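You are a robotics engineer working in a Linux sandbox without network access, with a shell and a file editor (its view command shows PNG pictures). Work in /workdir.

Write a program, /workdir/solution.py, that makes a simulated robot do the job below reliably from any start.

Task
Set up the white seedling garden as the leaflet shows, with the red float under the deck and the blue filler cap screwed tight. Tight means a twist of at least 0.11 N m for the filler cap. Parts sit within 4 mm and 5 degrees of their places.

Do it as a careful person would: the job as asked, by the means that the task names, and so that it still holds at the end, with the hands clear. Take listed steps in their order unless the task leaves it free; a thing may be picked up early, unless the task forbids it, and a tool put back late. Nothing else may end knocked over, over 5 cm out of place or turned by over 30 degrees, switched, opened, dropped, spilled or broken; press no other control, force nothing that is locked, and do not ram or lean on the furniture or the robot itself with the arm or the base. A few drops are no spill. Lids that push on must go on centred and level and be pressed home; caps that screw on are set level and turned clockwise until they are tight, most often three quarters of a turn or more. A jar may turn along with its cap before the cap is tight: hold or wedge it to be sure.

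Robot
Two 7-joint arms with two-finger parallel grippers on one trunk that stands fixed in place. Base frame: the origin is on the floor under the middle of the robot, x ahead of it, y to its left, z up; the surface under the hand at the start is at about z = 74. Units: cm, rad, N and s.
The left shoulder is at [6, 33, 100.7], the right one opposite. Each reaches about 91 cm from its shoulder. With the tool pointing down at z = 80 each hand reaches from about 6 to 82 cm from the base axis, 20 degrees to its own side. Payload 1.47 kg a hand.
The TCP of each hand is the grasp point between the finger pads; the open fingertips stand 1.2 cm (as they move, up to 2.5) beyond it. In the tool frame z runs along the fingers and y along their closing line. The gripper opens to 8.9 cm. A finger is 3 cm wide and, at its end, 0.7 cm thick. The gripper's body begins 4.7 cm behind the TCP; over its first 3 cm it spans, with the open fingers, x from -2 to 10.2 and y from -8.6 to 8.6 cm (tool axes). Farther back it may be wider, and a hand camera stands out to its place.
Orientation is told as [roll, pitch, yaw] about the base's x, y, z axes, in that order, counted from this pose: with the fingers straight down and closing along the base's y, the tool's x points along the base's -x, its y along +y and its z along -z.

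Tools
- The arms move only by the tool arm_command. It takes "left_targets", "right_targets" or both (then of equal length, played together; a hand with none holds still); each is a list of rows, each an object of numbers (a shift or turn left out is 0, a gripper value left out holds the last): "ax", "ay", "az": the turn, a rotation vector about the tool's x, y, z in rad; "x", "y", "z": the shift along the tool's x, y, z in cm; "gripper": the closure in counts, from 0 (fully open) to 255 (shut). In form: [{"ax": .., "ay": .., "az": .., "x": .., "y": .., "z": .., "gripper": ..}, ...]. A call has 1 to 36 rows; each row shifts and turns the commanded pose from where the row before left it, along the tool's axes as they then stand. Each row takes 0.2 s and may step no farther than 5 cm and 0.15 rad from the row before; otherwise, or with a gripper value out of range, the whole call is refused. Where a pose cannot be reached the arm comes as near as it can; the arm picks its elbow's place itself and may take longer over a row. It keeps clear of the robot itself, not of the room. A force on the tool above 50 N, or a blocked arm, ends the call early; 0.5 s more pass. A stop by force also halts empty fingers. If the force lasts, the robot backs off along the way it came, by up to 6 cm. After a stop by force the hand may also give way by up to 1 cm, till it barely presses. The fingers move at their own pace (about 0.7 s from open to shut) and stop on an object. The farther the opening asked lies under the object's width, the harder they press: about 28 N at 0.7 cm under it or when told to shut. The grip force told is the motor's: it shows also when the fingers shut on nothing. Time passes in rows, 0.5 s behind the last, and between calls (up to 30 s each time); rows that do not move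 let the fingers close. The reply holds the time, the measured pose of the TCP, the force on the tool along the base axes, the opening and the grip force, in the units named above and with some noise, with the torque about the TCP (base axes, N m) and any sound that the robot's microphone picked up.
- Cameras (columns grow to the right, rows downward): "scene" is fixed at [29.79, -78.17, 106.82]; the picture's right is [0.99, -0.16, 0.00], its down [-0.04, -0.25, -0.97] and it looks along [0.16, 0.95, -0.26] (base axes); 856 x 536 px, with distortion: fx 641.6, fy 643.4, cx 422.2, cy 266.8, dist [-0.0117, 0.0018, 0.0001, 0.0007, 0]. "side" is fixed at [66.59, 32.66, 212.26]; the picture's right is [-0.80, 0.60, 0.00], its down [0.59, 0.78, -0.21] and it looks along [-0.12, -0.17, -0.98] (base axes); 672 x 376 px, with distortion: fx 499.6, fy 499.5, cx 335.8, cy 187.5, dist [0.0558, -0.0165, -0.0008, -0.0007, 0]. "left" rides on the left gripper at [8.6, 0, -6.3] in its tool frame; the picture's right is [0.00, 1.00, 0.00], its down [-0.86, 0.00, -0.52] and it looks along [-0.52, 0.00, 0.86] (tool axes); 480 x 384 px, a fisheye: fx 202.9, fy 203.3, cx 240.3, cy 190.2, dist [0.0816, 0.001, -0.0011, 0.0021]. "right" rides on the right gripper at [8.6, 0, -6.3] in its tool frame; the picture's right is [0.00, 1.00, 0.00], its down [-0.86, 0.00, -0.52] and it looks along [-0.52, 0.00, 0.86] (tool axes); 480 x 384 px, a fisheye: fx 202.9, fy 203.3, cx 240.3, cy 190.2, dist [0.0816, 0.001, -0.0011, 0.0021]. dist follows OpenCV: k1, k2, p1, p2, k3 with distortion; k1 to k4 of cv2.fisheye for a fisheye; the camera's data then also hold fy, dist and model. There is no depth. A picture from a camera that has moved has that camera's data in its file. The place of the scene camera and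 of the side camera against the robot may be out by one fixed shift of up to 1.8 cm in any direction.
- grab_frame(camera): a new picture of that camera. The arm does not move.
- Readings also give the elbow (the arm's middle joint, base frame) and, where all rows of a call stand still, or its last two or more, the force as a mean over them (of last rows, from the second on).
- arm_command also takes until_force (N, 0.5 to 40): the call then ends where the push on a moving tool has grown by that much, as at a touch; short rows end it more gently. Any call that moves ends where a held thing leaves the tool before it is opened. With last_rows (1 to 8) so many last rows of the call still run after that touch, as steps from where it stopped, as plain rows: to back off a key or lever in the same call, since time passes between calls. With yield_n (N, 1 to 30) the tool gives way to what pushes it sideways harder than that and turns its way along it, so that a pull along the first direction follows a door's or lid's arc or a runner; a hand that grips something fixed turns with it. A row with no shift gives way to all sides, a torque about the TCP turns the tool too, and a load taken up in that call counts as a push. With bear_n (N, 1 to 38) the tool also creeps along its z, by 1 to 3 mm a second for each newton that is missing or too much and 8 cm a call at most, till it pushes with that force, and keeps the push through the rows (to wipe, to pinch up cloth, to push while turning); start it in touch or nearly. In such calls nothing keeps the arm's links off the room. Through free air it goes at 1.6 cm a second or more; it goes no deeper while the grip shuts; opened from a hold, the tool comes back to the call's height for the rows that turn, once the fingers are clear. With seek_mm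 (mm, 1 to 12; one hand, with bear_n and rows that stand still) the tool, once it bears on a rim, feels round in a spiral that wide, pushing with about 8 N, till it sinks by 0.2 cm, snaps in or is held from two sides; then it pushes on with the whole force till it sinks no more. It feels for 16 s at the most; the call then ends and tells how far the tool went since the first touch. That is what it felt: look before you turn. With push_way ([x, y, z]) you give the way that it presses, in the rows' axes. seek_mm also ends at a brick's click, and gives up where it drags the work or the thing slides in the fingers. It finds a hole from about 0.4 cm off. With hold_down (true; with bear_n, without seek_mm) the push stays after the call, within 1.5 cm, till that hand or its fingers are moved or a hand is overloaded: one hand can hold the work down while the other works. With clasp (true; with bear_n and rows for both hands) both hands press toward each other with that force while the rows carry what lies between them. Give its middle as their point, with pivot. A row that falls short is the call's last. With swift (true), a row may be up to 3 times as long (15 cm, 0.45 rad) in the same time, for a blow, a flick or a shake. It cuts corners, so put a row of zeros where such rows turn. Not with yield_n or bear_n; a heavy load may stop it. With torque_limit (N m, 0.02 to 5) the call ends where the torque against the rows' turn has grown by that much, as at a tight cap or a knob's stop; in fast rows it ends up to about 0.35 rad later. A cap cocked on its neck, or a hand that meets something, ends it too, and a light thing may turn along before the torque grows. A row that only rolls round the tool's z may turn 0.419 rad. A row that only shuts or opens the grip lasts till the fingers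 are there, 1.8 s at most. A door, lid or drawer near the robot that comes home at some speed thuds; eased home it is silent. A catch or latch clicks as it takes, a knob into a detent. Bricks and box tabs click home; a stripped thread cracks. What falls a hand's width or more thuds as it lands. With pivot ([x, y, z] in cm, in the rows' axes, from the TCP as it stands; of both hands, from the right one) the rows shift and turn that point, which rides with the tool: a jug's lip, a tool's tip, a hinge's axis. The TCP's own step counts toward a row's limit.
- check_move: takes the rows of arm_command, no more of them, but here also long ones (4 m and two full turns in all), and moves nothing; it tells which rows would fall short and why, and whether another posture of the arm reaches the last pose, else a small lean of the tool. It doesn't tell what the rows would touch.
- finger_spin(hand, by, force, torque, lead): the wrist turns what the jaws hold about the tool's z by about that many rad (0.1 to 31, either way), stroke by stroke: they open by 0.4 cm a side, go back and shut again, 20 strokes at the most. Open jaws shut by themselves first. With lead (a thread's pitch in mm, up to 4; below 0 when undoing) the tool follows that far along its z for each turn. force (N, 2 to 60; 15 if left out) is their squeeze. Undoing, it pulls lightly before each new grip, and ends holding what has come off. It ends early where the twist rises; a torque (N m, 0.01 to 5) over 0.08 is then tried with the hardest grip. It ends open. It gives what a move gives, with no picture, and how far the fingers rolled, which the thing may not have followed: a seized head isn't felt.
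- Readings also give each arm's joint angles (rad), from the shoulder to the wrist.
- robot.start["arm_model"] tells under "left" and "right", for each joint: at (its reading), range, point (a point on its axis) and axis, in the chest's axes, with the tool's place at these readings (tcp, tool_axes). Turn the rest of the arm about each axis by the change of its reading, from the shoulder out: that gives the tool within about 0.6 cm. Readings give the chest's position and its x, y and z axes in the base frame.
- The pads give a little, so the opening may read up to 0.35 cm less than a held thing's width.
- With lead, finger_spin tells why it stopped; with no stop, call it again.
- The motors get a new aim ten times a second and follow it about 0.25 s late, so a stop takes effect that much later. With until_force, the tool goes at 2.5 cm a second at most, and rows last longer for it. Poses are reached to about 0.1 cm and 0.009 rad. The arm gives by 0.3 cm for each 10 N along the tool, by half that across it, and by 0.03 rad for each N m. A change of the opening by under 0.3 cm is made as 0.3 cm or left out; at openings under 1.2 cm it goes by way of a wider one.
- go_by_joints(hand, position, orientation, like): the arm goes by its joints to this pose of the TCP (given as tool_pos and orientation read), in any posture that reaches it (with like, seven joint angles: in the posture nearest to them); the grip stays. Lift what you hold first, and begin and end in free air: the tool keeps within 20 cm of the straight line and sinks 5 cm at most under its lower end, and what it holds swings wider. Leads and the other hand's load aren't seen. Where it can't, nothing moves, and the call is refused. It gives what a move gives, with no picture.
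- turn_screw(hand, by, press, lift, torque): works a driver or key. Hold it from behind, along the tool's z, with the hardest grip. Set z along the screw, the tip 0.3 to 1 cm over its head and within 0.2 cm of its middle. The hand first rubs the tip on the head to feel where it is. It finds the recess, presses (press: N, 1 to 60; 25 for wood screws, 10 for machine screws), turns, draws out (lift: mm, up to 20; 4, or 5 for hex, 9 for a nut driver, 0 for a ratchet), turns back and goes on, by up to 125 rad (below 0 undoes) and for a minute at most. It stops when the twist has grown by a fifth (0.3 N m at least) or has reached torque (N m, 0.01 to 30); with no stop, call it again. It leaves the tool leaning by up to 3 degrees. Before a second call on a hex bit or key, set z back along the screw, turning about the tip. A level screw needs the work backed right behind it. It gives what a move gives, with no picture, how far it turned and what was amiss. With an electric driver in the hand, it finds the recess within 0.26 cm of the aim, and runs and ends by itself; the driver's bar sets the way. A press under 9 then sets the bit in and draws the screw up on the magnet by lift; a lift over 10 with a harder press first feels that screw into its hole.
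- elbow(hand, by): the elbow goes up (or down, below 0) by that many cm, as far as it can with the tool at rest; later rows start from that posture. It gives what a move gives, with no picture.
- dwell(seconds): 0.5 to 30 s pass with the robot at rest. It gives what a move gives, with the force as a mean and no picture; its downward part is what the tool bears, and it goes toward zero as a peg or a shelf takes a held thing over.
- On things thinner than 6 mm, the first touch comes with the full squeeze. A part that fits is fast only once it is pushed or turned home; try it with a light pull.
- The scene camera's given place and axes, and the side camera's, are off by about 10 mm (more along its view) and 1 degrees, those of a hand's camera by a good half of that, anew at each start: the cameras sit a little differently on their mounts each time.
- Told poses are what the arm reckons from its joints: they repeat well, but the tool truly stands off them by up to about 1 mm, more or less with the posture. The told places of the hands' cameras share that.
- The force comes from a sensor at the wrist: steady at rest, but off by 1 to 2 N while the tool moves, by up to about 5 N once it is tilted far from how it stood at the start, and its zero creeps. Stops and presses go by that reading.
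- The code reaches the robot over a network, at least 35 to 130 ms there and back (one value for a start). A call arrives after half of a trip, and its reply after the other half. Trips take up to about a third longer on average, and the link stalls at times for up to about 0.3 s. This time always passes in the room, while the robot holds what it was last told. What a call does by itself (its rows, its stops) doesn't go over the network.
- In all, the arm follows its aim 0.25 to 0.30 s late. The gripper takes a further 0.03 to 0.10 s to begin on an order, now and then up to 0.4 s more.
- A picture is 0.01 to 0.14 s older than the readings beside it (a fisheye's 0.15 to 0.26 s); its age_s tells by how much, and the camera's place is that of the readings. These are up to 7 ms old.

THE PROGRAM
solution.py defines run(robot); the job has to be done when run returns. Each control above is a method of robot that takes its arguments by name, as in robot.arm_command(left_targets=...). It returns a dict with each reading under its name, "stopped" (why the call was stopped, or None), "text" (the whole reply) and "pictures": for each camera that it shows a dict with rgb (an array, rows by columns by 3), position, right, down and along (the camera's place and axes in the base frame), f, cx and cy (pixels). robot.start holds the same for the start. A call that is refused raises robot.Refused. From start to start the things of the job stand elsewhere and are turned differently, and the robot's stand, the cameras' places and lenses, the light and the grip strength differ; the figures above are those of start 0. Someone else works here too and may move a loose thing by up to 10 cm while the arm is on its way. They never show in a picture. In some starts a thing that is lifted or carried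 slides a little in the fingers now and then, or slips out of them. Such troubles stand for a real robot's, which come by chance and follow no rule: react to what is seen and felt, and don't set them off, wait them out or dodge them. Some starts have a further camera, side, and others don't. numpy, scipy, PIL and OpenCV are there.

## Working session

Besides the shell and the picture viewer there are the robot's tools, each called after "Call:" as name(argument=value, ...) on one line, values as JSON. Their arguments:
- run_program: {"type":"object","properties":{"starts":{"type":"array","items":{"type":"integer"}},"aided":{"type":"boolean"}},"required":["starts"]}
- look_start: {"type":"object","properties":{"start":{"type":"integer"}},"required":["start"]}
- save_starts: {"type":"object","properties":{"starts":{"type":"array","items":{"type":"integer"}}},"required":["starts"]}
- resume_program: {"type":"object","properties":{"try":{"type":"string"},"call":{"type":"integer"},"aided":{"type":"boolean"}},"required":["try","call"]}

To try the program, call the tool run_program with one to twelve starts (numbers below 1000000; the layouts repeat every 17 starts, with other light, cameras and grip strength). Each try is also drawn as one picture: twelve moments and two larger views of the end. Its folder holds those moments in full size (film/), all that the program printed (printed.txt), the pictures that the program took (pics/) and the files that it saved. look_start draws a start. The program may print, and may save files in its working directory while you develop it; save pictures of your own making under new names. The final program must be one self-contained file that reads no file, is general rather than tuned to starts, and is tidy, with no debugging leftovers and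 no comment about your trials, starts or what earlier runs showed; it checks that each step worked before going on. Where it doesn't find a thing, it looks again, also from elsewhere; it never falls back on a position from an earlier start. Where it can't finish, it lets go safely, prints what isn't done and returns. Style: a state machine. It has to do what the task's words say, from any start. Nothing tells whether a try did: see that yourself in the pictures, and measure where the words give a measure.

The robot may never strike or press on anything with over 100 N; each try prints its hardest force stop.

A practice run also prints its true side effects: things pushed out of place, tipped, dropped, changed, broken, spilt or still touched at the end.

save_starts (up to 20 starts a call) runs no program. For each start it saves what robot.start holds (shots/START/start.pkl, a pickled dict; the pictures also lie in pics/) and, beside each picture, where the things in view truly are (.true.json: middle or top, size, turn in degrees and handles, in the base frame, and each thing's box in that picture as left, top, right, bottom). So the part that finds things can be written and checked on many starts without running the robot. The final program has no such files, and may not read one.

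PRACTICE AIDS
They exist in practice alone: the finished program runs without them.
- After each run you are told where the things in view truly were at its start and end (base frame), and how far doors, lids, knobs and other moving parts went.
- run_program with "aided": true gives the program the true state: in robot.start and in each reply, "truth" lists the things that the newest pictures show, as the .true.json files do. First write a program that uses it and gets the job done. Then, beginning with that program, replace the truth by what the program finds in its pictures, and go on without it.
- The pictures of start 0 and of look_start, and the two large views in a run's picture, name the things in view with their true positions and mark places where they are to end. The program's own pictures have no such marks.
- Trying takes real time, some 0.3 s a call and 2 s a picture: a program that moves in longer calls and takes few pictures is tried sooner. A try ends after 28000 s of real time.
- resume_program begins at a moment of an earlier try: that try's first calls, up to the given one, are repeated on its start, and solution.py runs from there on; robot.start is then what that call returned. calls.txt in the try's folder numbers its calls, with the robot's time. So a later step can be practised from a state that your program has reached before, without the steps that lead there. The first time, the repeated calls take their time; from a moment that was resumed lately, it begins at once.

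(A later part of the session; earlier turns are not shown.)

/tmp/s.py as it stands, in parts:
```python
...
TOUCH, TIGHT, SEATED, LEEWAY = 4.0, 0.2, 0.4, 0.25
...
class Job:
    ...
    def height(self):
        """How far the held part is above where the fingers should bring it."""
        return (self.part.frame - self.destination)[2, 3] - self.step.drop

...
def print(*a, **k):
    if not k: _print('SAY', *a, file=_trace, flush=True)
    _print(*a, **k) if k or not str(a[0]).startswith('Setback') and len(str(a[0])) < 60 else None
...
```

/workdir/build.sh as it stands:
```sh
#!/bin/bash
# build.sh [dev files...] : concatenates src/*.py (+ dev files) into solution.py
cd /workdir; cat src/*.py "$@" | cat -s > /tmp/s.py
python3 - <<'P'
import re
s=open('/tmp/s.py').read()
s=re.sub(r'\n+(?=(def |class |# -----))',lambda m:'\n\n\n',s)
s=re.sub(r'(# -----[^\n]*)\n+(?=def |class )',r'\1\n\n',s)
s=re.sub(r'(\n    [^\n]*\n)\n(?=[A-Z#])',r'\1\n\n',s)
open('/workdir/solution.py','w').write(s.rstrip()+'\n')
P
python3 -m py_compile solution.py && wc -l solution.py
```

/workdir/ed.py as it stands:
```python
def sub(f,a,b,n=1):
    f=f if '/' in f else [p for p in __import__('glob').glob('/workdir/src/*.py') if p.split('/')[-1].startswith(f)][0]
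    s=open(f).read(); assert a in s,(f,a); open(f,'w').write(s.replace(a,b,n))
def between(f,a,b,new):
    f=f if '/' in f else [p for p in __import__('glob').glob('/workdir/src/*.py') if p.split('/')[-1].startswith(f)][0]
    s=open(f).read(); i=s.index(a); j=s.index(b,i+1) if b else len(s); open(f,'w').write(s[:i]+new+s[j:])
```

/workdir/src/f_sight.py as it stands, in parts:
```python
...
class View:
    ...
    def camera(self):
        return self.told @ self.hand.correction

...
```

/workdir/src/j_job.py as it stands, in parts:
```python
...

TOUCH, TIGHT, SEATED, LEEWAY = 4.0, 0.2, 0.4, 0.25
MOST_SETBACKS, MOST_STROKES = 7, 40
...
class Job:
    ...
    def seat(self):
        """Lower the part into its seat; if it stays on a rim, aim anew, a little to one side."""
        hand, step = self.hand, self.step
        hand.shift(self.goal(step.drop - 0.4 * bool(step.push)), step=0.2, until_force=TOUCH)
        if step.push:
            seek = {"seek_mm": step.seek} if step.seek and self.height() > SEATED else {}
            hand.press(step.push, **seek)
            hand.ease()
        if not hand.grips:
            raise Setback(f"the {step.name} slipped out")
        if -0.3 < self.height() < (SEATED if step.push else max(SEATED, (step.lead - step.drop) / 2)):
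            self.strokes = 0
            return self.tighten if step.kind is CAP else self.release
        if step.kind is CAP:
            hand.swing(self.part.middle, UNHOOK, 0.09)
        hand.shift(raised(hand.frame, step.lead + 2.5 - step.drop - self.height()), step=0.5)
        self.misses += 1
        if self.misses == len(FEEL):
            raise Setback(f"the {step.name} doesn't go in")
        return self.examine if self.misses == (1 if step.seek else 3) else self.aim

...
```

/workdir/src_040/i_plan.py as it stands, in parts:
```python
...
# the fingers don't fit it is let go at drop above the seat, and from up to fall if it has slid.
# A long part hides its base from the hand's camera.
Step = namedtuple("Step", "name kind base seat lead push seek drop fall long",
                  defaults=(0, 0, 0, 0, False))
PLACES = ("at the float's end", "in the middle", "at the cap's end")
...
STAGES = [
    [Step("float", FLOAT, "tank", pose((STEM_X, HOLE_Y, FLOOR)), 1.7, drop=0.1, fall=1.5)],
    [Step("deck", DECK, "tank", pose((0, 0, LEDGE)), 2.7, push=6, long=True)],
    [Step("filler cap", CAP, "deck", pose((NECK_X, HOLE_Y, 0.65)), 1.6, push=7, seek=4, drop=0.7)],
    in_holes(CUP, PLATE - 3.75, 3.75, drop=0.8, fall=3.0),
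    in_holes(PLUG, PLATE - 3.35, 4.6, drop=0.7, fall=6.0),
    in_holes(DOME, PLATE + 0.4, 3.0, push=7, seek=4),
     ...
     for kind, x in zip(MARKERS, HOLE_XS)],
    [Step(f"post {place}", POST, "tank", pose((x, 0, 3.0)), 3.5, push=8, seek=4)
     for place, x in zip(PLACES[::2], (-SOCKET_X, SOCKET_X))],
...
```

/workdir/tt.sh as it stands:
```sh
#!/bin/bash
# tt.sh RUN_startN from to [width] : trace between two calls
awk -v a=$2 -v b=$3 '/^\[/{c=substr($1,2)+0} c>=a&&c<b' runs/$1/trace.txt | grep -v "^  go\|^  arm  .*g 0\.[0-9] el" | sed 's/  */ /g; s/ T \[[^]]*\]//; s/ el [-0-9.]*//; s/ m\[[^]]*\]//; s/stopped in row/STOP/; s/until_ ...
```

```bash
cd /workdir && python3 - <<'P'
import glob,re
for f in sorted(glob.glob('runs/0[234]*_start*/trace.txt')):
    L=open(f).read().split('\n')
    if any('HOOK' in l for l in L): continue
    st='';prev=''
    for l in L:
        m=re.match(r'\[\d+\] (\w+)',l)
        if m: st=m[1]
        if st=='EXAMINE' and l.strip().startswith('best') and 'tank' not in l: print(f[5:17],prev.split(' d ')[0].strip(),'|',prev.partition(' e ')[2],'|',re.sub(' +',' ',l.strip())[:90])
        prev=l
P
```

```text
026_start73/ fit lamp bar 0.47 330 |  | best lamp bar 0.48 332 d [ 0. -0.05 0.15 0.17 -0.05 -0.15] lean 0.00
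026_start74/ fit net cup 0.60 154 | [0. 0. 0.] | best net cup 0.61 155 d [-0.22 0.02 0.02 -0.01 -0.22 -0. ] lean 0.00 e [0. 0. 0.]
026_start76/ fit green marker 0.62 134 | [ 0.   0.1 -0. ] | best green marker 0.66 135 d [ 0.2 0.01 0.35 0.01 -0.49 -0.01] lean 0.01 e [ 0.1 0. -0.1]
026_start76/ fit post 0.70 205 | [ 0.1 -0.   0.1] | best post 0.70 206 d [-0.27 0.03 -0.01 -0.06 -0.6 -0. ] lean 0.01 e [ 0. -0. 0.1]
026_start77/ fit purple marker 0.51 92 | [ 0.  -0.1  0.4] | best purple marker 0.69 149 d [-0.18 0.04 0.67 -0.06 1.64 -0.01] lean 0.03 e [-0. -0.1 -0.
028_start79/ fit net cup 0.60 108 | [ 0.1  0.2 -0.1] | best net cup 0.61 111 d [-0.34 0.08 0.16 -0.1 1.3 -0.01] lean 0.02 e [ 0.2 0.3 -0.2]
028_start79/ fit net cup 0.61 172 | [ 0.   0.1 -0. ] | best net cup 0.62 172 d [-0.05 0.01 0.01 -0.01 0.42 -0. ] lean 0.00 e [ 0. 0.1 -0. ]
028_start79/ fit plug 0.71 96 | [0.1 0.1 0. ] | best plug 0.73 96 d [ 0.07 0.04 -0.06 -0.06 -0.45 -0.01] lean 0.00 e [0.1 0. 0.1]
028_start79/ fit plug 0.73 137 | [0.  0.1 0.1] | best plug 0.73 136 d [-0.02 -0.01 -0.01 0.01 -0.33 0. ] lean 0.01 e [0. 0.1 0.1]
028_start80/ fit deck 0.68 745 | [ 0.1 -0.1  0. ] | best deck 0.68 749 d [-0.04 -0.03 -0.04 -0.09 0.06 0.1 ] lean 0.00 e [ 0.1 -0.1 0. ]
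028_start80/ fit deck 0.68 746 | [-0.  -0.1 -0. ] | best deck 0.68 747 d [-0.02 0.01 -0.02 -0.12 0. 0.08] lean 0.01 e [-0. -0.1 -0. ]
028_start80/ fit deck 0.68 743 | [-0.  -0.1  0.1] | best deck 0.68 746 d [-0. -0. 0.05 0.18 -0.09 -0.09] lean 0.00 e [-0. -0.1 0.1]
028_start80/ fit deck 0.66 717 | [ 0.  -0.1  0.1] | best deck 0.66 718 d [ 0.02 0.01 -0.02 -0.12 0.03 -0.02] lean 0.01 e [ 0. -0.1 0.1]
028_start80/ fit deck 0.66 718 | [ 0.  -0.1  0. ] | best deck 0.66 719 d [ 0.06 -0.07 -0.03 -0.49 0.08 -0.14] lean 0.01 e [ 0. -0.1 0. ]
028_start80/ fit deck 0.69 752 | [ 0.1 -0.1 -0. ] | best deck 0.69 751 d [-0.05 0. 0.03 -0. -0.02 0.02] lean 0.01 e [ 0.1 -0.1 -0. ]
028_start81/ fit post 0.46 123 |  | best post 0.63 174 d [-0.11 -0.02 -0.01 0.03 -3.12 0.02] lean 0.06
028_start81/ fit post 0.42 120 |  | best post 0.68 157 d [ 0.1 0.01 -0.21 -0.09 -7.03 -0.09] lean 0.12
028_start83/ fit cap 0.65 72 |  | best cap 0.65 75 d [ 0.04 -0.07 -0.08 0.06 -1.97 0. ] lean 0.03
028_start83/ fit cap 0.70 79 |  | best cap 0.70 81 d [-0.15 -0.02 0.11 0.02 -1.81 0. ] lean 0.03
028_start83/ fit purple marker 0.53 103 | [0.1 0.  0. ] | best purple marker 0.57 106 d [ 0.02 -0. 0.04 0. -3.08 -0.01] lean 0.05 e [0.1 0. 0. ]
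028_start85/ fit net cup 0.49 90 | [ 0.1 -0.  -0. ] | best net cup 0.51 94 d [-0.13 0.01 0.05 -0.01 0.2 0. ] lean 0.00 e [ 0.2 -0. -0.1]
028_start85/ fit net cup 0.61 113 | [0.1 0.  0. ] | best net cup 0.61 112 d [-0.05 -0. 0. -0.01 0.18 0. ] lean 0.00 e [0.1 0. 0. ]
028_start86/ fit cap 0.45 52 |  | best cap 0.77 88 d [-0.61 -0.02 0.13 0.01 17.02 0. ] lean 0.29
028_start86/ fit cap 0.49 65 |  | best cap 0.65 85 d [-0.3 -0.01 -0.04 0.03 10.02 -0.01] lean 0.18
028_start87/ fit cap 0.54 94 |  | best cap 0.60 102 d [-0.14 -0.07 -0.43 0.06 0.03 0. ] lean 0.01
028_start87/ fit cap 0.63 100 |  | best cap 0.65 103 d [ 0.12 -0.01 0.13 0. -6.71 0. ] lean 0.11
028_start89/ fit net cup 0.67 192 | [ 0.1  0.1 -0. ] | best net cup 0.67 197 d [-0.23 0.07 0.1 -0.05 1.05 -0.01] lean 0.02 e [ 0.1 0.2 -0.1]
030_start101 fit net cup 0.57 90 | [ 0.1  0.  -0.2] | best net cup 0.69 106 d [ 0.15 0.07 -0.54 -0.08 -1.71 0.01] lean 0.03 e [ 0. -0. -0.]
030_start101 fit net cup 0.58 88 | [-0.   0.  -0.1] | best net cup 0.59 89 d [-0.04 0.01 0.07 -0.01 0.18 -0. ] lean 0.00 e [ 0. 0. -0.1]
030_start101 fit net cup 0.52 83 | [-0.   0.  -0.1] | best net cup 0.53 83 d [ 0.08 -0.01 0.05 0.01 -0.69 -0. ] lean 0.01 e [-0.1 0. -0.1]
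030_start104 fit post 0.66 259 |  | best post 0.65 261 d [-0.14 0.02 -0.22 -0.08 -0.34 -0.02] lean 0.00
030_start91/ fit net cup 0.57 97 | [-0.1 -0.  -0. ] | best net cup 0.59 105 d [-0.2 0.05 0.13 -0.05 1.73 0. ] lean 0.03 e [-0.1 0. -0.1]
030_start91/ fit post 0.72 159 |  | best post 0.68 210 d [-0.78 -0.02 0.52 0.03 -0.39 0.02] lean 0.01
030_start97/ fit lamp bar 0.45 336 |  | best lamp bar 0.45 338 d [-0.15 -0.08 0.08 0.48 -0.14 -0.29] lean 0.01
032_start113 fit plug 0.75 98 |  | best plug 0.76 98 d [ 0.1 0.04 -0.18 -0.07 0.64 -0.01] lean 0.01
032_start113 fit plug 0.75 140 |  | best plug 0.75 140 d [ 0.07 -0.01 -0.11 0.03 -0.3 -0. ] lean 0.00
032_start114 fit lamp bar 0.34 257 |  | best lamp bar 0.35 259 d [ 0.08 0.04 0.05 0.22 -0.07 0.13] lean 0.00
032_start123 fit dome 0.24 58 |  | best dome 0.47 117 d [-0.05 0.04 0.61 -0.06 0.72 -0.01] lean 0.01
032_start124 fit lamp bar 0.51 382 |  | best lamp bar 0.51 381 d [ 0.03 -0.05 0.1 -0.02 -0.14 -0.17] lean 0.00
033_start110 fit purple marker 0.72 163 | [-0.  0.  0.] | best purple marker 0.72 164 d [-0.03 -0.02 -0.05 0. -0.46 -0.02] lean 0.01 e [-0. 0. 0.]
033_start110 fit purple marker 0.66 150 | [ 0.1  0.  -0. ] | best purple marker 0.67 151 d [-0.06 0.03 0. -0.03 0.75 0.01] lean 0.02 e [ 0.1 0. -0. ]
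039_start145 fit net cup 0.66 166 |  | best net cup 0.68 175 d [-0.24 -0.01 0.15 0.03 1.65 0. ] lean 0.02
039_start145 fit dome 0.67 284 |  | best dome 0.67 283 d [ 0.02 0.02 0.07 -0.01 -1.27 0. ] lean 0.02
039_start146 fit plug 0.75 141 |  | best plug 0.76 143 d [ 0.01 0.06 -0.02 -0.08 0.22 -0.01] lean 0.00
039_start148 fit lamp bar 0.42 315 |  | best lamp bar 0.42 316 d [ 0.15 -0.06 -0.01 0.38 0.18 -0.1 ] lean 0.01
039_start149 fit post 0.69 179 |  | best post 0.74 204 d [-0.25 0.01 0.62 -0.05 -2.16 -0.04] lean 0.05
039_start149 fit post 0.69 180 |  | best post 0.78 209 d [-0.61 0. 0.97 0.01 -0.45 0.01] lean 0.01
040_start158 fit lamp bar 0.48 344 |  | best lamp bar 0.48 344 d [ 0.07 -0.04 0.06 -0.28 -0.17 -0.3 ] lean 0.00
040_start164 fit plug 0.73 98 |  | best plug 0.73 99 d [-0.01 -0.04 -0.02 0.07 0.25 0.01] lean 0.00
040_start165 fit lamp bar 0.46 345 |  | best lamp bar 0.46 346 d [ 0.19 0.04 0.06 -0.03 -0.04 0.17] lean 0.00
040_start166 fit post 0.70 206 |  | best post 0.75 221 d [-0.29 0.02 0.27 -0.01 0.14 -0. ] lean 0.00
```

```bash
cd /workdir && python3 - <<'P'
from ed import *
sub('i','''# A long part hides its base from the hand's camera.
Step = namedtuple("Step", "name kind base seat lead push seek drop fall long",
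                  defaults=(0, 0, 0, 0, False))''','''# It is in once its height is right to within play. A long part hides its base from the camera.
Step = namedtuple("Step", "name kind base seat lead push seek drop fall play long",
                  defaults=(0, 0, 0, 0, 0.4, False))''')
sub('i','1.7, drop=0.1, fall=1.5)]','1.7, drop=0.1, fall=1.5, play=0.8)]')
sub('i','3.75, drop=0.8, fall=3.0)','3.75, drop=0.8, fall=3.0, play=1.5)')
sub('i','4.6, drop=0.7, fall=6.0)','4.6, drop=0.7, fall=6.0, play=1.9)')
sub('i','3.5, push=8, seek=4)','3.5, push=8, seek=4, play=1.7)')
sub('j','TOUCH, TIGHT, SEATED, LEEWAY = 4.0, 0.2, 0.4, 0.25','TOUCH, TIGHT, LEEWAY = 4.0, 0.2, 0.25')
sub('j','if step.seek and self.height() > SEATED else {}','if step.seek and self.height() > step.play else {}')
sub('j','if -0.3 < self.height() < (SEATED if step.push else max(SEATED, (step.lead - step.drop) / 2)):','if abs(self.height()) < step.play:')
P
grep -n "SEATED" src/*.py; ./tt.sh 042_start183 929 983 170 | grep -v "^ pic" | head -60
```

```text
[929] AIM t=1461
 fit post 0.56 49 d [ 0.02 -0.05 0.01 0.14 0.18 0.02] e [0.1 0. 1.1]
 best post 0.76 72 d [-0.27 -0.05 1.27 0.07 2.48 0.01] lean 0.04 e [ 0.3 0.1 -0.2]
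 fit tank 0.73 288 d [ 0.01 -0.03 -0. 0. 0. 0.07] e [-0. 0.1 -0. ]
 arm {'uf': 4.0} [73.23,-13.63,97.31] F [0.2,0.7,0.7] w 1.36 g 25.4 2.1s 
 fit post 0.55 96 d [ 0.08 -0.06 0.03 0.14 0.89 0.01] e [0.2 0.2 1.1]
 best post 0.66 123 d [-0.61 -0.06 1.52 0.08 3.31 0.01] lean 0.06 e [ 0.1 0.1 -0.5]
 fit tank 0.74 573 d [-0. -0.02 -0. 0. 0. 0.01] e [-0. 0.1 -0. ]
 arm {'uf': 4.0} [73.22,-13.63,97.34] F [0.4,0.7,0.9] w 1.36 g 24.7 1.3s 
[935] SEAT t=1466
 arm {'uf': 4.0} [73.29,-13.64,94.26] F [0.1,0.9,1.7] w 1.36 g 24.9 4.3s STOP 19d): the force on the tool changed by as much as was asked; the
 arm {'bear_n': 8,'seek_mm': 4} [73.31,-13.55,94.14] F [-0.1,0.4,9.3] w 1.36 g 24.4 17.2s 
 ! [('the right tool went since the first touch', [-0.01, 0.07, -0.12])]
 arm [73.26,-13.6,94.14] F [0.6,0.4,3.7] w 1.36 g 24.4 0.8s 
 arm [73.16,-13.6,98.94] F [-0.1,0.6,0.6] w 1.36 g 24.8 2.8s 
[939] EXAMINE t=1492
 fit post 0.65 259 d [-0.05 -0.04 0.03 0.14 -0.06 0.02] e [-0.1 0. 0.9]
 best post 0.73 302 d [-0.24 -0.04 1.11 0.08 0.09 0.01] lean 0.00 e [-0.1 0. -0.2]
 fit post 0.73 68 d [ 0.01 -0. 0.01 0.03 0.07 0.01] e [-0. 0. -0.2]
[954] CARRY t=1516
[955] AIM t=1521
 fit post 0.75 69 d [ 0. -0.04 -0.01 0.15 0.08 0.02] e [-0.1 0. -0.1]
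 best post 0.81 80 d [-0.22 -0.04 1.15 0.11 1.95 0.01] lean 0.04 e [ 0.2 0.1 -1.3]
 fit tank 0.73 296 d [-0.01 -0. -0. 0. 0. -0.03] e [-0. 0.1 -0. ]
 arm {'uf': 4.0} [73.31,-13.78,98.48] F [0.0,0.5,0.9] w 1.36 g 24.7 2.0s 
 fit post 0.69 126 d [-0. -0.03 -0.01 0.1 -0.04 0.01] e [-0. 0.1 -0.1]
 best post 0.71 138 d [-0.05 -0.03 1.04 0.18 -0.09 0.02] lean 0.00 e [ 0.1 0.1 -1.2]
 fit tank 0.75 586 d [ 0. 0.01 -0. 0. 0. 0.02] e [-0. 0.1 -0. ]
 arm {'uf': 4.0} [73.32,-13.8,98.49] F [0.1,0.7,0.9] w 1.36 g 25.4 1.4s 
[961] SEAT t=1526
 arm {'uf': 4.0} [73.32,-13.73,94.14] F [-0.8,0.2,4.1] w 1.36 g 25.2 5.2s 
 arm {'bear_n': 8} [73.39,-13.71,94.14] F [-1.2,0.6,7.6] w 1.36 g 25.2 2.2s 
 arm [73.36,-13.76,94.14] F [-0.2,1.2,3.0] w 1.36 g 24.9 0.8s 
[964] RELEASE t=1534 off [ 0.06 0.12 -0.17 0.08 0.45 -74.8 ]
[966] CHECK t=1537
 fit tank 0.73 355 d [ 0.03 0. -0. 0. 0. 0.05] e [-0. 0.1 -0. ]
 fit tank 0.64 987 d [ 0.01 0.01 -0. 0. 0. -0.03] e [-0. 0.1 -0. ]
 fit float 0.76 89 d [-0. -0.03 -0.03 0.31 0.03 0. ] e [ 0. 0.1 -0.1]
 fit float 0.78 86 d [-0.11 0.15 -0.32 3.8 -1.52 -0. ] e [ 0.2 0.2 -0.4]
 fit dome 0.63 167 d [-0.05 -0.12 0.09 -0.33 0.44 0. ] e [ 0.1 -0.1 0.1]
 fit dome 0.67 180 d [-0.09 -0.19 0.21 0.94 0.68 0. ] e [ 0.1 -0. 0.2]
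 fit dome 0.65 166 d [-0.02 -0.09 0.05 0.27 -0. 0. ] e [0. 0. 0.]
 fit dome 0.65 163 d [-0.1 -0.17 0.02 2.59 -1.9 -0. ] e [-0.1 0.1 0. ]
 fit dome 0.58 148 d [-0.06 -0.03 0. 0.45 0.05 -0. ] e [-0. 0. 0.]
 fit dome 0.61 135 d [-0.17 -0.05 -0.07 3.03 1.47 0. ] e [-0. 0.1 -0.1]
 fit green marker 0.77 151 d [-0.02 0.06 0.03 0.02 0.4 -0.14] e [0. 0.1 0. ]
 fit green marker 0.78 152 d [-0.06 0.09 0.05 -0.66 1.84 -1.12] e [-0. 0.1 0.1]
 fit purple marker 0.78 152 d [-0.02 0.1 0.04 -0.41 0.34 0.13] e [-0. 0. 0.]
 fit purple marker 0.80 157 d [-0.08 0.12 0.07 -2.21 1.76 -0.64] e [-0.1 0.1 0.1]
 fit yellow marker 0.79 154 d [-0. 0.01 0.03 -0.04 -0.04 0.17] e [0.1 0.1 0. ]
 fit yellow marker 0.80 155 d [-0. 0.01 0.05 0.02 -0.15 0.39] e [0.1 0.1 0. ]
 fit post 0.71 147 d [ 0.04 -0.01 -0.05 0.12 0.02 -0. ]
 fit post 0.76 156 d [ 0.07 -0. -0.37 0.43 -0.03 -0. ]
 fit post 0.65 149 d [ 0.01 -0.02 -0.08 -0.04 0.08 -0. ] e [-0. 0. -0.1]
 fit post 0.67 153 d [-0.17 -0.15 -0.09 -1.13 1.39 -0. ] e [-0.2 0.2 -0.1]
[975] CHOOSE t=1551
[975] APPROACH t=1551 lamp bar [59.45 4.6 ] left tilt 0.45
 fit tank 0.73 360 d [-0.08 -0.04 -0. 0. 0. -0.05] e [-0. 0.2 -0. ]
 fit lamp bar 0.93 154 d [-0.15 0.04 0. 0. 0. -0.31]
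```

```bash
cd /workdir && ./build.sh && python3 names.py && ./build.sh dev/log.py
```

```text
2111 solution.py
unused local score in spot
unused globals ['run']
unused methods ['__init__'] unread attrs []
long lines []
2301 solution.py
```

Call:
run_program(starts=[185,186,187,188,189,190,191,192,193,194,195,196], aided=true)

```text
start 185: the program ran to its end; ended at 1256 s after 946 calls; force stops 0; side effects: none; picture: runs/043_start185/film.png
truly, at the start (base frame, cm): garden tank middle [68.0, -7.9, 77.5], turned -87.0 degrees; level float middle [81.9, -31.0, 78.1], turned 82.0 degrees; garden deck middle [43.3, -13.3, 75.1], turned -90.0 degrees; net cup middle [69.4, 16.4, 76.5], turned 159.0 degrees; seedling plug middle [62.7, 34.3, 76.6], turned 91.0 degrees; clear dome middle [47.7, 23.4, 76.3], turned -73.0 degrees; kale marker middle [57.2, -32.5, 77.5], turned -90.0 degrees; net cup middle [57.6, 22.9, 76.5], turned -21.0 degrees; seedling plug middle [45.5, 35.1, 76.6], turned 1.0 degrees; clear dome middle [69.1, 27.4, 76.3], turned -146.0 degrees; basil marker middle [62.2, -32.5, 77.5], turned -90.0 degrees; net cup middle [39.8, 26.1, 76.5], turned 99.0 degrees; seedling plug middle [82.6, 36.1, 76.6], turned 90.0 degrees; clear dome middle [43.3, 44.5, 76.3], turned -72.0 degrees; chard marker middle [52.2, -32.5, 77.5], turned -90.0 degrees; lamp post middle [68.8, -29.7, 83.5], turned -90.0 degrees
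truly, at the end (base frame, cm): garden tank middle [68.0, -7.9, 77.5], turned -87.0 degrees; level float middle [68.6, 4.3, 78.7], turned 84.0 degrees; garden deck middle [68.1, -7.9, 81.1], turned -87.0 degrees; net cup middle [68.9, -1.1, 79.2], turned 129.0 degrees; seedling plug middle [68.9, -1.1, 79.7], turned 62.0 degrees; clear dome middle [69.2, -7.9, 83.1], turned -2.0 degrees; kale marker middle [63.9, -1.3, 83.0], turned -88.0 degrees; net cup middle [69.2, -7.9, 79.2], turned -60.0 degrees; seedling plug middle [69.5, -14.7, 79.7], turned 2.0 degrees; clear dome middle [68.9, -1.2, 83.1], turned -174.0 degrees; basil marker middle [64.3, -8.1, 83.0], turned -87.0 degrees; net cup middle [69.6, -14.7, 79.2], turned -51.0 degrees; seedling plug middle [69.2, -8.0, 79.7], turned 49.0 degrees; clear dome middle [69.5, -14.7, 83.1], turned 126.0 degrees; chard marker middle [64.6, -14.9, 83.0], turned -87.0 degrees; lamp post middle [68.8, -24.1, 85.5], turned -88.0 degrees
The garden is set up.

start 186: the program ran to its end; ended at 1062 s after 787 calls; force stops 0; side effects: none; picture: runs/043_start186/film.png
truly, at the start (base frame, cm): garden tank middle [62.6, -12.4, 77.5], turned -96.0 degrees; level float middle [43.3, -28.2, 78.1], turned 149.0 degrees; garden deck middle [38.5, -8.7, 75.1], turned -88.0 degrees; net cup middle [40.7, 17.4, 76.5], turned -168.0 degrees; seedling plug middle [34.2, 29.5, 76.6], turned 6.0 degrees; clear dome middle [42.0, 28.7, 76.3], turned 117.0 degrees; kale marker middle [53.4, -37.8, 77.5], turned -97.0 degrees; net cup middle [42.8, 37.6, 76.5], turned -105.0 degrees; seedling plug middle [73.3, 35.2, 76.6], turned 114.0 degrees; clear dome middle [68.6, 23.5, 76.3], turned 68.0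 degrees; basil marker middle [58.4, -38.4, 77.5], turned -97.0 degrees; net cup middle [57.8, 26.1, 76.5], turned -43.0 degrees; seedling plug middle [60.7, 17.0, 76.6], turned -172.0 degrees; clear dome middle [53.1, 12.6, 76.3], turned -7.0 degrees; chard marker middle [48.5, -37.2, 77.5], turned -97.0 degrees; lamp post middle [65.3, -36.6, 83.5], turned -97.0 degrees
truly, at the end (base frame, cm): garden tank middle [62.6, -12.5, 77.5], turned -96.0 degrees; level float middle [65.1, -0.4, 78.7], turned 112.0 degrees; garden deck middle [62.6, -12.4, 81.1], turned -96.0 degrees; net cup middle [64.5, -5.8, 79.2], turned 85.0 degrees; seedling plug middle [63.0, -19.4, 79.7], turned 78.0 degrees; clear dome middle [63.1, -19.3, 83.1], turned -24.0 degrees; kale marker middle [59.6, -5.3, 83.0], turned -96.0 degrees; net cup middle [63.1, -19.4, 79.2], turned 144.0 degrees; seedling plug middle [63.8, -12.6, 79.7], turned 73.0 degrees; clear dome middle [63.8, -12.4, 83.1], turned 18.0 degrees; basil marker middle [58.8, -12.0, 83.0], turned -96.0 degrees; net cup middle [63.8, -12.5, 79.2], turned -152.0 degrees; seedling plug middle [64.6, -5.7, 79.7], turned 163.0 degrees; clear dome middle [64.5, -5.8, 83.1], turned -26.0 degrees; chard marker middle [58.1, -18.8, 83.0], turned -96.0 degrees; lamp post middle [60.8, -28.7, 85.5], turned -96.0 degrees
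The garden is set up.

start 187: the program ran to its end; ended at 1130 s after 760 calls; force stops 0; side effects: none; picture: runs/043_start187/film.png
truly, at the start (base frame, cm): garden tank middle [57.1, -2.5, 77.5], turned 82.0 degrees; level float middle [35.6, -22.7, 78.1], turned -84.0 degrees; garden deck middle [33.3, -1.2, 75.1], turned -85.0 degrees; net cup middle [55.5, 36.4, 76.5], turned -81.0 degrees; seedling plug middle [31.8, 20.7, 76.6], turned -78.0 degrees; clear dome middle [39.5, 22.6, 76.3], turned 67.0 degrees; kale marker middle [47.8, -28.1, 77.5], turned -93.0 degrees; net cup middle [49.4, 26.0, 76.5], turned 179.0 degrees; seedling plug middle [62.0, 40.7, 76.6], turned 84.0 degrees; clear dome middle [62.8, 34.4, 76.3], turned 95.0 degrees; basil marker middle [52.8, -28.4, 77.5], turned -93.0 degrees; net cup middle [57.2, 26.1, 76.5], turned -52.0 degrees; seedling plug middle [71.7, 27.9, 76.6], turned 22.0 degrees; clear dome middle [59.0, 48.3, 76.3], turned 87.0 degrees; chard marker middle [42.9, -27.9, 77.5], turned -93.0 degrees; lamp post middle [59.6, -26.0, 83.5], turned -93.0 degrees
truly, at the end (base frame, cm): garden tank middle [57.1, -2.5, 77.5], turned 82.0 degrees; level float middle [54.1, -14.4, 78.7], turned -138.0 degrees; garden deck middle [57.1, -2.6, 81.1], turned 82.0 degrees; net cup middle [54.8, -9.0, 79.2], turned -100.0 degrees; seedling plug middle [56.8, 4.3, 79.7], turned -87.0 degrees; clear dome middle [56.9, 4.4, 83.1], turned 60.0 degrees; kale marker middle [59.8, -9.8, 83.0], turned -98.0 degrees; net cup middle [55.9, -2.5, 79.2], turned 138.0 degrees; seedling plug middle [54.9, -9.0, 79.7], turned 53.0 degrees; clear dome middle [56.0, -2.4, 83.1], turned 76.0 degrees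; basil marker middle [60.9, -3.1, 83.0], turned -98.0 degrees; net cup middle [56.9, 4.4, 79.2], turned -60.0 degrees; seedling plug middle [55.9, -2.5, 79.7], turned -8.0 degrees; clear dome middle [54.8, -9.0, 83.1], turned 19.0 degrees; chard marker middle [61.8, 3.7, 83.0], turned -98.0 degrees; lamp post middle [54.7, -18.7, 85.5], turned -83.0 degrees
The garden is set up.

start 188: the program ran to its end; ended at 1278 s after 917 calls; force stops 0; side effects: none; picture: runs/043_start188/film.png
truly, at the start (base frame, cm): garden tank middle [63.3, -11.5, 77.5], turned -89.0 degrees; level float middle [38.7, -28.8, 78.1], turned 73.0 degrees; garden deck middle [39.5, -10.0, 75.1], turned -90.0 degrees; net cup middle [37.3, 21.5, 76.5], turned -102.0 degrees; seedling plug middle [38.4, 12.4, 76.6], turned 114.0 degrees; clear dome middle [38.7, 37.7, 76.3], turned -8.0 degrees; kale marker middle [52.6, -38.5, 77.5], turned -86.0 degrees; net cup middle [57.5, 26.4, 76.5], turned -126.0 degrees; seedling plug middle [32.2, 9.4, 76.6], turned -176.0 degrees; clear dome middle [45.9, 27.5, 76.3], turned 3.0 degrees; basil marker middle [57.6, -38.2, 77.5], turned -86.0 degrees; net cup middle [60.2, 13.4, 76.5], turned -74.0 degrees; seedling plug middle [68.3, 40.6, 76.6], turned 67.0 degrees; clear dome middle [51.6, 15.1, 76.3], turned 12.0 degrees; chard marker middle [47.7, -38.8, 77.5], turned -86.0 degrees; lamp post middle [64.1, -35.1, 83.5], turned -86.0 degrees
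truly, at the end (base frame, cm): garden tank middle [62.7, -12.2, 77.5], turned -89.0 degrees; level float middle [63.7, 0.1, 78.7], turned 44.0 degrees; garden deck middle [62.8, -12.2, 81.1], turned -89.0 degrees; net cup middle [64.1, -19.0, 79.2], turned 111.0 degrees; seedling plug middle [63.9, -5.4, 79.7], turned -128.0 degrees; clear dome middle [64.2, -19.1, 83.1], turned -143.0 degrees; kale marker middle [58.9, -5.5, 83.0], turned -89.0 degrees; net cup middle [63.9, -12.1, 79.2], turned 148.0 degrees; seedling plug middle [63.8, -12.1, 79.7], turned 156.0 degrees; clear dome middle [63.9, -11.9, 83.1], turned 151.0 degrees; basil marker middle [59.0, -12.3, 83.0], turned -89.0 degrees; net cup middle [63.9, -5.3, 79.2], turned -89.0 degrees; seedling plug middle [64.2, -19.1, 79.7], turned -64.0 degrees; clear dome middle [63.9, -5.4, 83.1], turned 13.0 degrees; chard marker middle [59.1, -19.1, 83.0], turned -89.0 degrees; lamp post middle [63.0, -28.5, 85.5], turned -74.0 degrees
The garden is set up.

start 189: the program ran to its end; ended at 1402 s after 902 calls; force stops 0; side effects: none; picture: runs/043_start189/film.png
truly, at the start (base frame, cm): garden tank middle [68.7, -10.6, 77.5], turned -93.0 degrees; level float middle [50.0, -27.3, 78.1], turned 56.0 degrees; garden deck middle [45.8, -7.7, 75.1], turned -89.0 degrees; net cup middle [78.5, 36.0, 76.5], turned 84.0 degrees; seedling plug middle [44.4, 29.1, 76.6], turned -170.0 degrees; clear dome middle [63.4, 19.8, 76.3], turned 75.0 degrees; kale marker middle [52.6, -35.9, 77.5], turned -91.0 degrees; net cup middle [41.3, 37.8, 76.5], turned 55.0 degrees; seedling plug middle [70.3, 16.9, 76.6], turned 82.0 degrees; clear dome middle [80.4, 13.5, 76.3], turned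 56.0 degrees; basil marker middle [57.6, -35.9, 77.5], turned -91.0 degrees; net cup middle [49.1, 15.6, 76.5], turned -176.0 degrees; seedling plug middle [56.1, 26.5, 76.6], turned 116.0 degrees; clear dome middle [55.3, 38.6, 76.3], turned 85.0 degrees; chard marker middle [47.6, -35.8, 77.5], turned -91.0 degrees; lamp post middle [64.2, -33.3, 83.5], turned -91.0 degrees
truly, at the end (base frame, cm): garden tank middle [68.8, -10.6, 77.5], turned -94.0 degrees; level float middle [70.7, 1.6, 78.7], turned 8.0 degrees; garden deck middle [68.8, -10.5, 81.1], turned -94.0 degrees; net cup middle [70.1, -10.6, 79.2], turned 15.0 degrees; seedling plug middle [69.6, -17.2, 79.7], turned 57.0 degrees; clear dome middle [70.1, -10.6, 83.1], turned 176.0 degrees; kale marker middle [65.5, -3.5, 83.0], turned -94.0 degrees; net cup middle [69.6, -17.3, 79.2], turned -51.0 degrees; seedling plug middle [70.6, -3.9, 79.7], turned 88.0 degrees; clear dome middle [70.4, -3.7, 83.1], turned 25.0 degrees; basil marker middle [65.1, -10.2, 83.0], turned -94.0 degrees; net cup middle [70.5, -3.8, 79.2], turned 145.0 degrees; seedling plug middle [70.1, -10.6, 79.7], turned 20.0 degrees; clear dome middle [69.5, -17.3, 83.1], turned -53.0 degrees; chard marker middle [64.5, -17.0, 83.0], turned -94.0 degrees; lamp post middle [67.6, -26.8, 85.5], turned -79.0 degrees
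Not done: lamp bar

start 190: the program ran to its end; ended at 1569 s after 1023 calls; force stops 0; side effects: none; picture: runs/043_start190/film.png
truly, at the start (base frame, cm): garden tank middle [67.4, -6.4, 77.5], turned -98.0 degrees; level float middle [43.9, -24.8, 78.1], turned 142.0 degrees; garden deck middle [42.6, -2.8, 75.1], turned -91.0 degrees; net cup middle [46.7, 18.3, 76.5], turned -80.0 degrees; seedling plug middle [47.7, 30.0, 76.6], turned -159.0 degrees; clear dome middle [44.1, 41.7, 76.3], turned 122.0 degrees; kale marker middle [56.0, -34.5, 77.5], turned -92.0 degrees; net cup middle [40.0, 29.0, 76.5], turned 166.0 degrees; seedling plug middle [62.3, 30.1, 76.6], turned -37.0 degrees; clear dome middle [55.5, 45.7, 76.3], turned -114.0 degrees; basil marker middle [61.0, -34.7, 77.5], turned -92.0 degrees; net cup middle [64.7, 20.0, 76.5], turned -91.0 degrees; seedling plug middle [75.9, 25.5, 76.6], turned 69.0 degrees; clear dome middle [82.6, 34.4, 76.3], turned 125.0 degrees; chard marker middle [51.0, -34.4, 77.5], turned -92.0 degrees; lamp post middle [67.6, -32.2, 83.5], turned -92.0 degrees
truly, at the end (base frame, cm): garden tank middle [67.4, -6.4, 77.5], turned -98.0 degrees; level float middle [70.2, 5.5, 78.7], turned 88.0 degrees; garden deck middle [67.4, -6.4, 81.1], turned -98.0 degrees; net cup middle [68.7, -6.7, 79.2], turned -158.0 degrees; seedling plug middle [67.9, -13.2, 79.7], turned -21.0 degrees; clear dome middle [68.7, -6.7, 83.1], turned -8.0 degrees; kale marker middle [64.6, 0.8, 83.0], turned -98.0 degrees; net cup middle [67.8, -13.3, 79.2], turned 9.0 degrees; seedling plug middle [68.7, -6.6, 79.7], turned 7.0 degrees; clear dome middle [67.8, -13.3, 83.1], turned 53.0 degrees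; basil marker middle [63.6, -5.9, 83.0], turned -98.0 degrees; net cup middle [69.7, 0.1, 79.2], turned -113.0 degrees; seedling plug middle [69.7, 0.2, 79.7], turned 74.0 degrees; clear dome middle [69.8, 0.1, 83.1], turned 79.0 degrees; chard marker middle [62.8, -12.6, 83.0], turned -98.0 degrees; lamp post middle [65.1, -22.6, 85.5], turned -83.0 degrees
The garden is set up.

start 191: the program ran to its end; ended at 1096 s after 744 calls; force stops 0; side effects: none; picture: runs/043_start191/film.png
truly, at the start (base frame, cm): garden tank middle [62.9, 3.7, 77.5], turned -84.0 degrees; level float middle [34.9, -14.2, 78.1], turned 172.0 degrees; garden deck middle [38.8, 7.3, 75.1], turned -91.0 degrees; net cup middle [43.2, 28.5, 76.5], turned -95.0 degrees; seedling plug middle [48.7, 37.7, 76.6], turned 138.0 degrees; clear dome middle [34.6, 33.7, 76.3], turned 69.0 degrees; kale marker middle [52.9, -21.5, 77.5], turned -94.0 degrees; net cup middle [57.5, 31.0, 76.5], turned -61.0 degrees; seedling plug middle [70.3, 31.3, 76.6], turned -143.0 degrees; clear dome middle [76.3, 42.7, 76.3], turned 78.0 degrees; basil marker middle [57.9, -21.8, 77.5], turned -94.0 degrees; net cup middle [49.9, 48.8, 76.5], turned -36.0 degrees; seedling plug middle [61.9, 39.8, 76.6], turned 109.0 degrees; clear dome middle [36.4, 53.1, 76.3], turned -147.0 degrees; chard marker middle [47.9, -21.2, 77.5], turned -94.0 degrees; lamp post middle [64.7, -19.5, 83.5], turned -94.0 degrees
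truly, at the end (base frame, cm): garden tank middle [62.7, 3.7, 77.5], turned -84.0 degrees; level float middle [62.7, 15.9, 78.7], turned -138.0 degrees; garden deck middle [62.7, 3.8, 81.1], turned -84.0 degrees; net cup middle [63.8, 4.0, 79.2], turned -121.0 degrees; seedling plug middle [64.7, -2.9, 79.7], turned 105.0 degrees; clear dome middle [63.7, 4.0, 83.1], turned 76.0 degrees; kale marker middle [58.2, 10.2, 83.0], turned -84.0 degrees; net cup middle [63.1, 10.6, 79.2], turned -90.0 degrees; seedling plug middle [63.2, 10.6, 79.7], turned -167.0 degrees; clear dome middle [63.1, 10.5, 83.1], turned 52.0 degrees; basil marker middle [58.9, 3.3, 83.0], turned -84.0 degrees; net cup middle [64.6, -2.8, 79.2], turned -52.0 degrees; seedling plug middle [63.9, 3.9, 79.7], turned 89.0 degrees; clear dome middle [64.6, -2.8, 83.1], turned 111.0 degrees; chard marker middle [59.6, -3.5, 83.0], turned -84.0 degrees; lamp post middle [64.4, -12.5, 85.5], turned -73.0 degrees
The garden is set up.

start 192: the program ran to its end; ended at 1029 s after 733 calls; force stops 0; side effects: none; picture: runs/043_start192/film.png
truly, at the start (base frame, cm): garden tank middle [66.8, -1.6, 77.5], turned -86.0 degrees; level float middle [45.9, -18.6, 78.1], turned 153.0 degrees; garden deck middle [43.9, 0.1, 75.1], turned -89.0 degrees; net cup middle [42.3, 26.0, 76.5], turned -83.0 degrees; seedling plug middle [58.1, 44.4, 76.6], turned 26.0 degrees; clear dome middle [56.0, 30.9, 76.3], turned -2.0 degrees; kale marker middle [57.3, -28.2, 77.5], turned -82.0 degrees; net cup middle [52.2, 21.6, 76.5], turned -67.0 degrees; seedling plug middle [41.7, 37.8, 76.6], turned -113.0 degrees; clear dome middle [66.4, 38.6, 76.3], turned 50.0 degrees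; basil marker middle [62.2, -27.5, 77.5], turned -82.0 degrees; net cup middle [70.2, 22.8, 76.5], turned 50.0 degrees; seedling plug middle [44.4, 51.2, 76.6], turned 32.0 degrees; clear dome middle [84.5, 36.1, 76.3], turned -87.0 degrees; chard marker middle [52.3, -28.9, 77.5], turned -82.0 degrees; lamp post middle [68.4, -23.9, 83.5], turned -82.0 degrees
truly, at the end (base frame, cm): garden tank middle [66.9, -1.6, 77.5], turned -86.0 degrees; level float middle [67.3, 10.6, 78.7], turned -172.0 degrees; garden deck middle [66.9, -1.5, 81.1], turned -87.0 degrees; net cup middle [68.5, -8.2, 79.2], turned -16.0 degrees; seedling plug middle [67.6, 5.4, 79.7], turned -11.0 degrees; clear dome middle [67.6, 5.4, 83.1], turned -26.0 degrees; kale marker middle [62.7, 5.0, 83.0], turned -86.0 degrees; net cup middle [68.1, -1.4, 79.2], turned -52.0 degrees; seedling plug middle [68.1, -1.4, 79.7], turned -34.0 degrees; clear dome middle [68.1, -1.4, 83.1], turned 8.0 degrees; basil marker middle [63.0, -1.7, 83.0], turned -87.0 degrees; net cup middle [67.7, 5.4, 79.2], turned 34.0 degrees; seedling plug middle [68.5, -8.3, 79.7], turned -68.0 degrees; clear dome middle [68.5, -8.2, 83.1], turned -128.0 degrees; chard marker middle [63.5, -8.5, 83.0], turned -86.0 degrees; lamp post middle [68.0, -17.8, 85.5], turned -71.0 degrees
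The garden is set up.

start 193: the program ran to its end; ended at 1169 s after 776 calls; force stops 0; side effects: none; picture: runs/043_start193/film.png
truly, at the start (base frame, cm): garden tank middle [73.3, 4.7, 77.5], turned -90.0 degrees; level float middle [45.2, -14.5, 78.1], turned -16.0 degrees; garden deck middle [50.7, 5.1, 75.1], turned -83.0 degrees; net cup middle [49.5, 33.4, 76.5], turned -163.0 degrees; seedling plug middle [52.9, 56.2, 76.6], turned -163.0 degrees; clear dome middle [65.2, 38.3, 76.3], turned -80.0 degrees; kale marker middle [59.3, -20.4, 77.5], turned -92.0 degrees; net cup middle [84.1, 43.3, 76.5], turned -158.0 degrees; seedling plug middle [73.4, 36.9, 76.6], turned -158.0 degrees; clear dome middle [53.3, 24.9, 76.3], turned 7.0 degrees; basil marker middle [64.3, -20.5, 77.5], turned -92.0 degrees; net cup middle [74.3, 27.4, 76.5], turned 96.0 degrees; seedling plug middle [64.8, 31.2, 76.6], turned -88.0 degrees; clear dome middle [54.6, 46.1, 76.3], turned 119.0 degrees; chard marker middle [54.3, -20.2, 77.5], turned -92.0 degrees; lamp post middle [71.0, -18.0, 83.5], turned -92.0 degrees
truly, at the end (base frame, cm): garden tank middle [73.1, 4.9, 77.5], turned -92.0 degrees; level float middle [71.7, -7.3, 78.7], turned -62.0 degrees; garden deck middle [73.0, 4.8, 81.1], turned 88.0 degrees; net cup middle [71.7, 4.8, 79.2], turned -83.0 degrees; seedling plug middle [71.4, -1.9, 79.7], turned 129.0 degrees; clear dome middle [71.7, 4.8, 83.1], turned -113.0 degrees; kale marker middle [76.5, -2.1, 83.0], turned -92.0 degrees; net cup middle [71.5, -2.0, 79.2], turned 178.0 degrees; seedling plug middle [71.8, 4.7, 79.7], turned 171.0 degrees; clear dome middle [72.0, 11.8, 83.1], turned -9.0 degrees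; basil marker middle [76.8, 4.7, 83.0], turned -91.0 degrees; net cup middle [72.0, 11.8, 79.2], turned 92.0 degrees; seedling plug middle [72.1, 11.8, 79.7], turned 16.0 degrees; clear dome middle [71.5, -2.0, 83.1], turned 178.0 degrees; chard marker middle [77.0, 11.6, 83.0], turned -92.0 degrees; lamp post middle [72.6, -11.4, 85.5], turned -137.0 degrees
The garden is set up.

start 194: the program ran to its end; ended at 1060 s after 719 calls; force stops 0; side effects: none; picture: runs/043_start194/film.png
truly, at the start (base frame, cm): garden tank middle [51.8, -9.8, 77.5], turned -86.0 degrees; level float middle [32.2, -36.8, 78.1], turned -26.0 degrees; garden deck middle [28.8, -13.9, 75.1], turned -89.0 degrees; net cup middle [23.2, 21.9, 76.5], turned -30.0 degrees; seedling plug middle [24.2, 7.1, 76.6], turned 22.0 degrees; clear dome middle [32.6, 12.7, 76.3], turned 173.0 degrees; kale marker middle [44.6, -37.8, 77.5], turned -84.0 degrees; net cup middle [47.0, 16.5, 76.5], turned -113.0 degrees; seedling plug middle [76.5, 18.6, 76.6], turned 75.0 degrees; clear dome middle [36.1, 24.0, 76.3], turned 157.0 degrees; basil marker middle [49.6, -37.3, 77.5], turned -84.0 degrees; net cup middle [52.5, 27.4, 76.5], turned 123.0 degrees; seedling plug middle [67.9, 28.3, 76.6], turned 134.0 degrees; clear dome middle [57.6, 35.9, 76.3], turned 8.0 degrees; chard marker middle [39.7, -38.3, 77.5], turned -84.0 degrees; lamp post middle [55.9, -33.9, 83.5], turned -84.0 degrees
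truly, at the end (base frame, cm): garden tank middle [52.1, -9.5, 77.5], turned -82.0 degrees; level float middle [51.7, 2.8, 78.7], turned -34.0 degrees; garden deck middle [52.1, -9.6, 81.1], turned -83.0 degrees; net cup middle [54.2, -16.1, 79.2], turned 163.0 degrees; seedling plug middle [52.4, -2.5, 79.7], turned 27.0 degrees; clear dome middle [52.4, -2.4, 83.1], turned 171.0 degrees; kale marker middle [47.5, -3.3, 83.0], turned -82.0 degrees; net cup middle [52.4, -2.6, 79.2], turned -100.0 degrees; seedling plug middle [53.4, -9.3, 79.7], turned 52.0 degrees; clear dome middle [53.4, -9.4, 83.1], turned 122.0 degrees; basil marker middle [48.4, -10.0, 83.0], turned -82.0 degrees; net cup middle [53.4, -9.4, 79.2], turned 100.0 degrees; seedling plug middle [54.2, -16.1, 79.7], turned 88.0 degrees; clear dome middle [54.2, -16.1, 83.1], turned -47.0 degrees; chard marker middle [49.3, -16.8, 83.0], turned -82.0 degrees; lamp post middle [54.2, -25.7, 85.5], turned -67.0 degrees
The garden is set up.

start 195: the program ran to its end; ended at 1223 s after 842 calls; force stops 0; side effects: none; picture: runs/043_start195/film.png
truly, at the start (base frame, cm): garden tank middle [64.6, -6.9, 77.5], turned -91.0 degrees; level float middle [46.4, -31.0, 78.1], turned 65.0 degrees; garden deck middle [42.3, -5.5, 75.1], turned -90.0 degrees; net cup middle [46.4, 18.4, 76.5], turned 6.0 degrees; seedling plug middle [45.0, 25.2, 76.6], turned 8.0 degrees; clear dome middle [42.7, 36.8, 76.3], turned -149.0 degrees; kale marker middle [57.0, -34.5, 77.5], turned -89.0 degrees; net cup middle [62.3, 21.5, 76.5], turned -140.0 degrees; seedling plug middle [39.1, 26.4, 76.6], turned -36.0 degrees; clear dome middle [78.3, 28.5, 76.3], turned 18.0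 degrees; basil marker middle [62.0, -34.4, 77.5], turned -89.0 degrees; net cup middle [51.5, 42.6, 76.5], turned -88.0 degrees; seedling plug middle [58.0, 34.1, 76.6], turned 71.0 degrees; clear dome middle [84.3, 37.8, 76.3], turned -96.0 degrees; chard marker middle [52.0, -34.5, 77.5], turned -89.0 degrees; lamp post middle [68.5, -31.5, 83.5], turned -89.0 degrees
truly, at the end (base frame, cm): garden tank middle [64.4, -6.8, 77.5], turned -91.0 degrees; level float middle [65.8, 5.3, 78.7], turned 48.0 degrees; garden deck middle [64.5, -6.9, 81.1], turned -91.0 degrees; net cup middle [65.6, -7.0, 79.2], turned 4.0 degrees; seedling plug middle [65.9, -0.2, 79.7], turned -6.0 degrees; clear dome middle [65.8, -13.8, 83.1], turned -128.0 degrees; kale marker middle [60.8, 0.0, 83.0], turned -91.0 degrees; net cup middle [65.8, -0.2, 79.2], turned -162.0 degrees; seedling plug middle [65.6, -6.9, 79.7], turned 34.0 degrees; clear dome middle [65.8, -0.2, 83.1], turned -12.0 degrees; basil marker middle [60.8, -6.8, 83.0], turned -91.0 degrees; net cup middle [65.7, -13.7, 79.2], turned 114.0 degrees; seedling plug middle [65.7, -13.7, 79.7], turned 155.0 degrees; clear dome middle [65.5, -6.9, 83.1], turned -148.0 degrees; chard marker middle [60.6, -13.6, 83.0], turned -91.0 degrees; lamp post middle [64.3, -23.1, 85.5], turned -76.0 degrees
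The garden is set up.

start 196: the program ran to its end; ended at 1001 s after 729 calls; force stops 0; side effects: none; picture: runs/043_start196/film.png
truly, at the start (base frame, cm): garden tank middle [56.8, -7.6, 77.5], turned -93.0 degrees; level float middle [30.8, -29.3, 78.1], turned 46.0 degrees; garden deck middle [34.5, -10.0, 75.1], turned -90.0 degrees; net cup middle [28.7, 16.0, 76.5], turned -47.0 degrees; seedling plug middle [32.5, 23.6, 76.6], turned -145.0 degrees; clear dome middle [48.0, 22.5, 76.3], turned -111.0 degrees; kale marker middle [49.0, -37.8, 77.5], turned -90.0 degrees; net cup middle [45.5, 14.0, 76.5], turned -90.0 degrees; seedling plug middle [37.1, 14.1, 76.6], turned -168.0 degrees; clear dome middle [47.8, 39.3, 76.3], turned -32.0 degrees; basil marker middle [54.0, -37.8, 77.5], turned -90.0 degrees; net cup middle [73.6, 33.3, 76.5], turned -16.0 degrees; seedling plug middle [55.4, 36.3, 76.6], turned -73.0 degrees; clear dome middle [58.0, 17.2, 76.3], turned 90.0 degrees; chard marker middle [44.0, -37.7, 77.5], turned -90.0 degrees; lamp post middle [60.6, -35.1, 83.5], turned -90.0 degrees
truly, at the end (base frame, cm): garden tank middle [56.6, -7.6, 77.5], turned -94.0 degrees; level float middle [58.7, 4.5, 78.7], turned 116.0 degrees; garden deck middle [56.6, -7.6, 81.1], turned -94.0 degrees; net cup middle [57.9, -7.7, 79.2], turned -168.0 degrees; seedling plug middle [57.9, -7.8, 79.7], turned -175.0 degrees; clear dome middle [57.9, -7.8, 83.1], turned -160.0 degrees; kale marker middle [53.3, -0.5, 83.0], turned -94.0 degrees; net cup middle [58.3, -0.9, 79.2], turned -110.0 degrees; seedling plug middle [58.3, -1.0, 79.7], turned -174.0 degrees; clear dome middle [57.1, -14.5, 83.1], turned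 176.0 degrees; basil marker middle [52.9, -7.4, 83.0], turned -94.0 degrees; net cup middle [57.2, -14.6, 79.2], turned -153.0 degrees; seedling plug middle [57.3, -14.5, 79.7], turned 149.0 degrees; clear dome middle [58.3, -0.9, 83.1], turned 71.0 degrees; chard marker middle [52.4, -14.1, 83.0], turned -94.0 degrees; lamp post middle [55.5, -23.9, 85.5], turned -79.0 degrees
The garden is set up.
```

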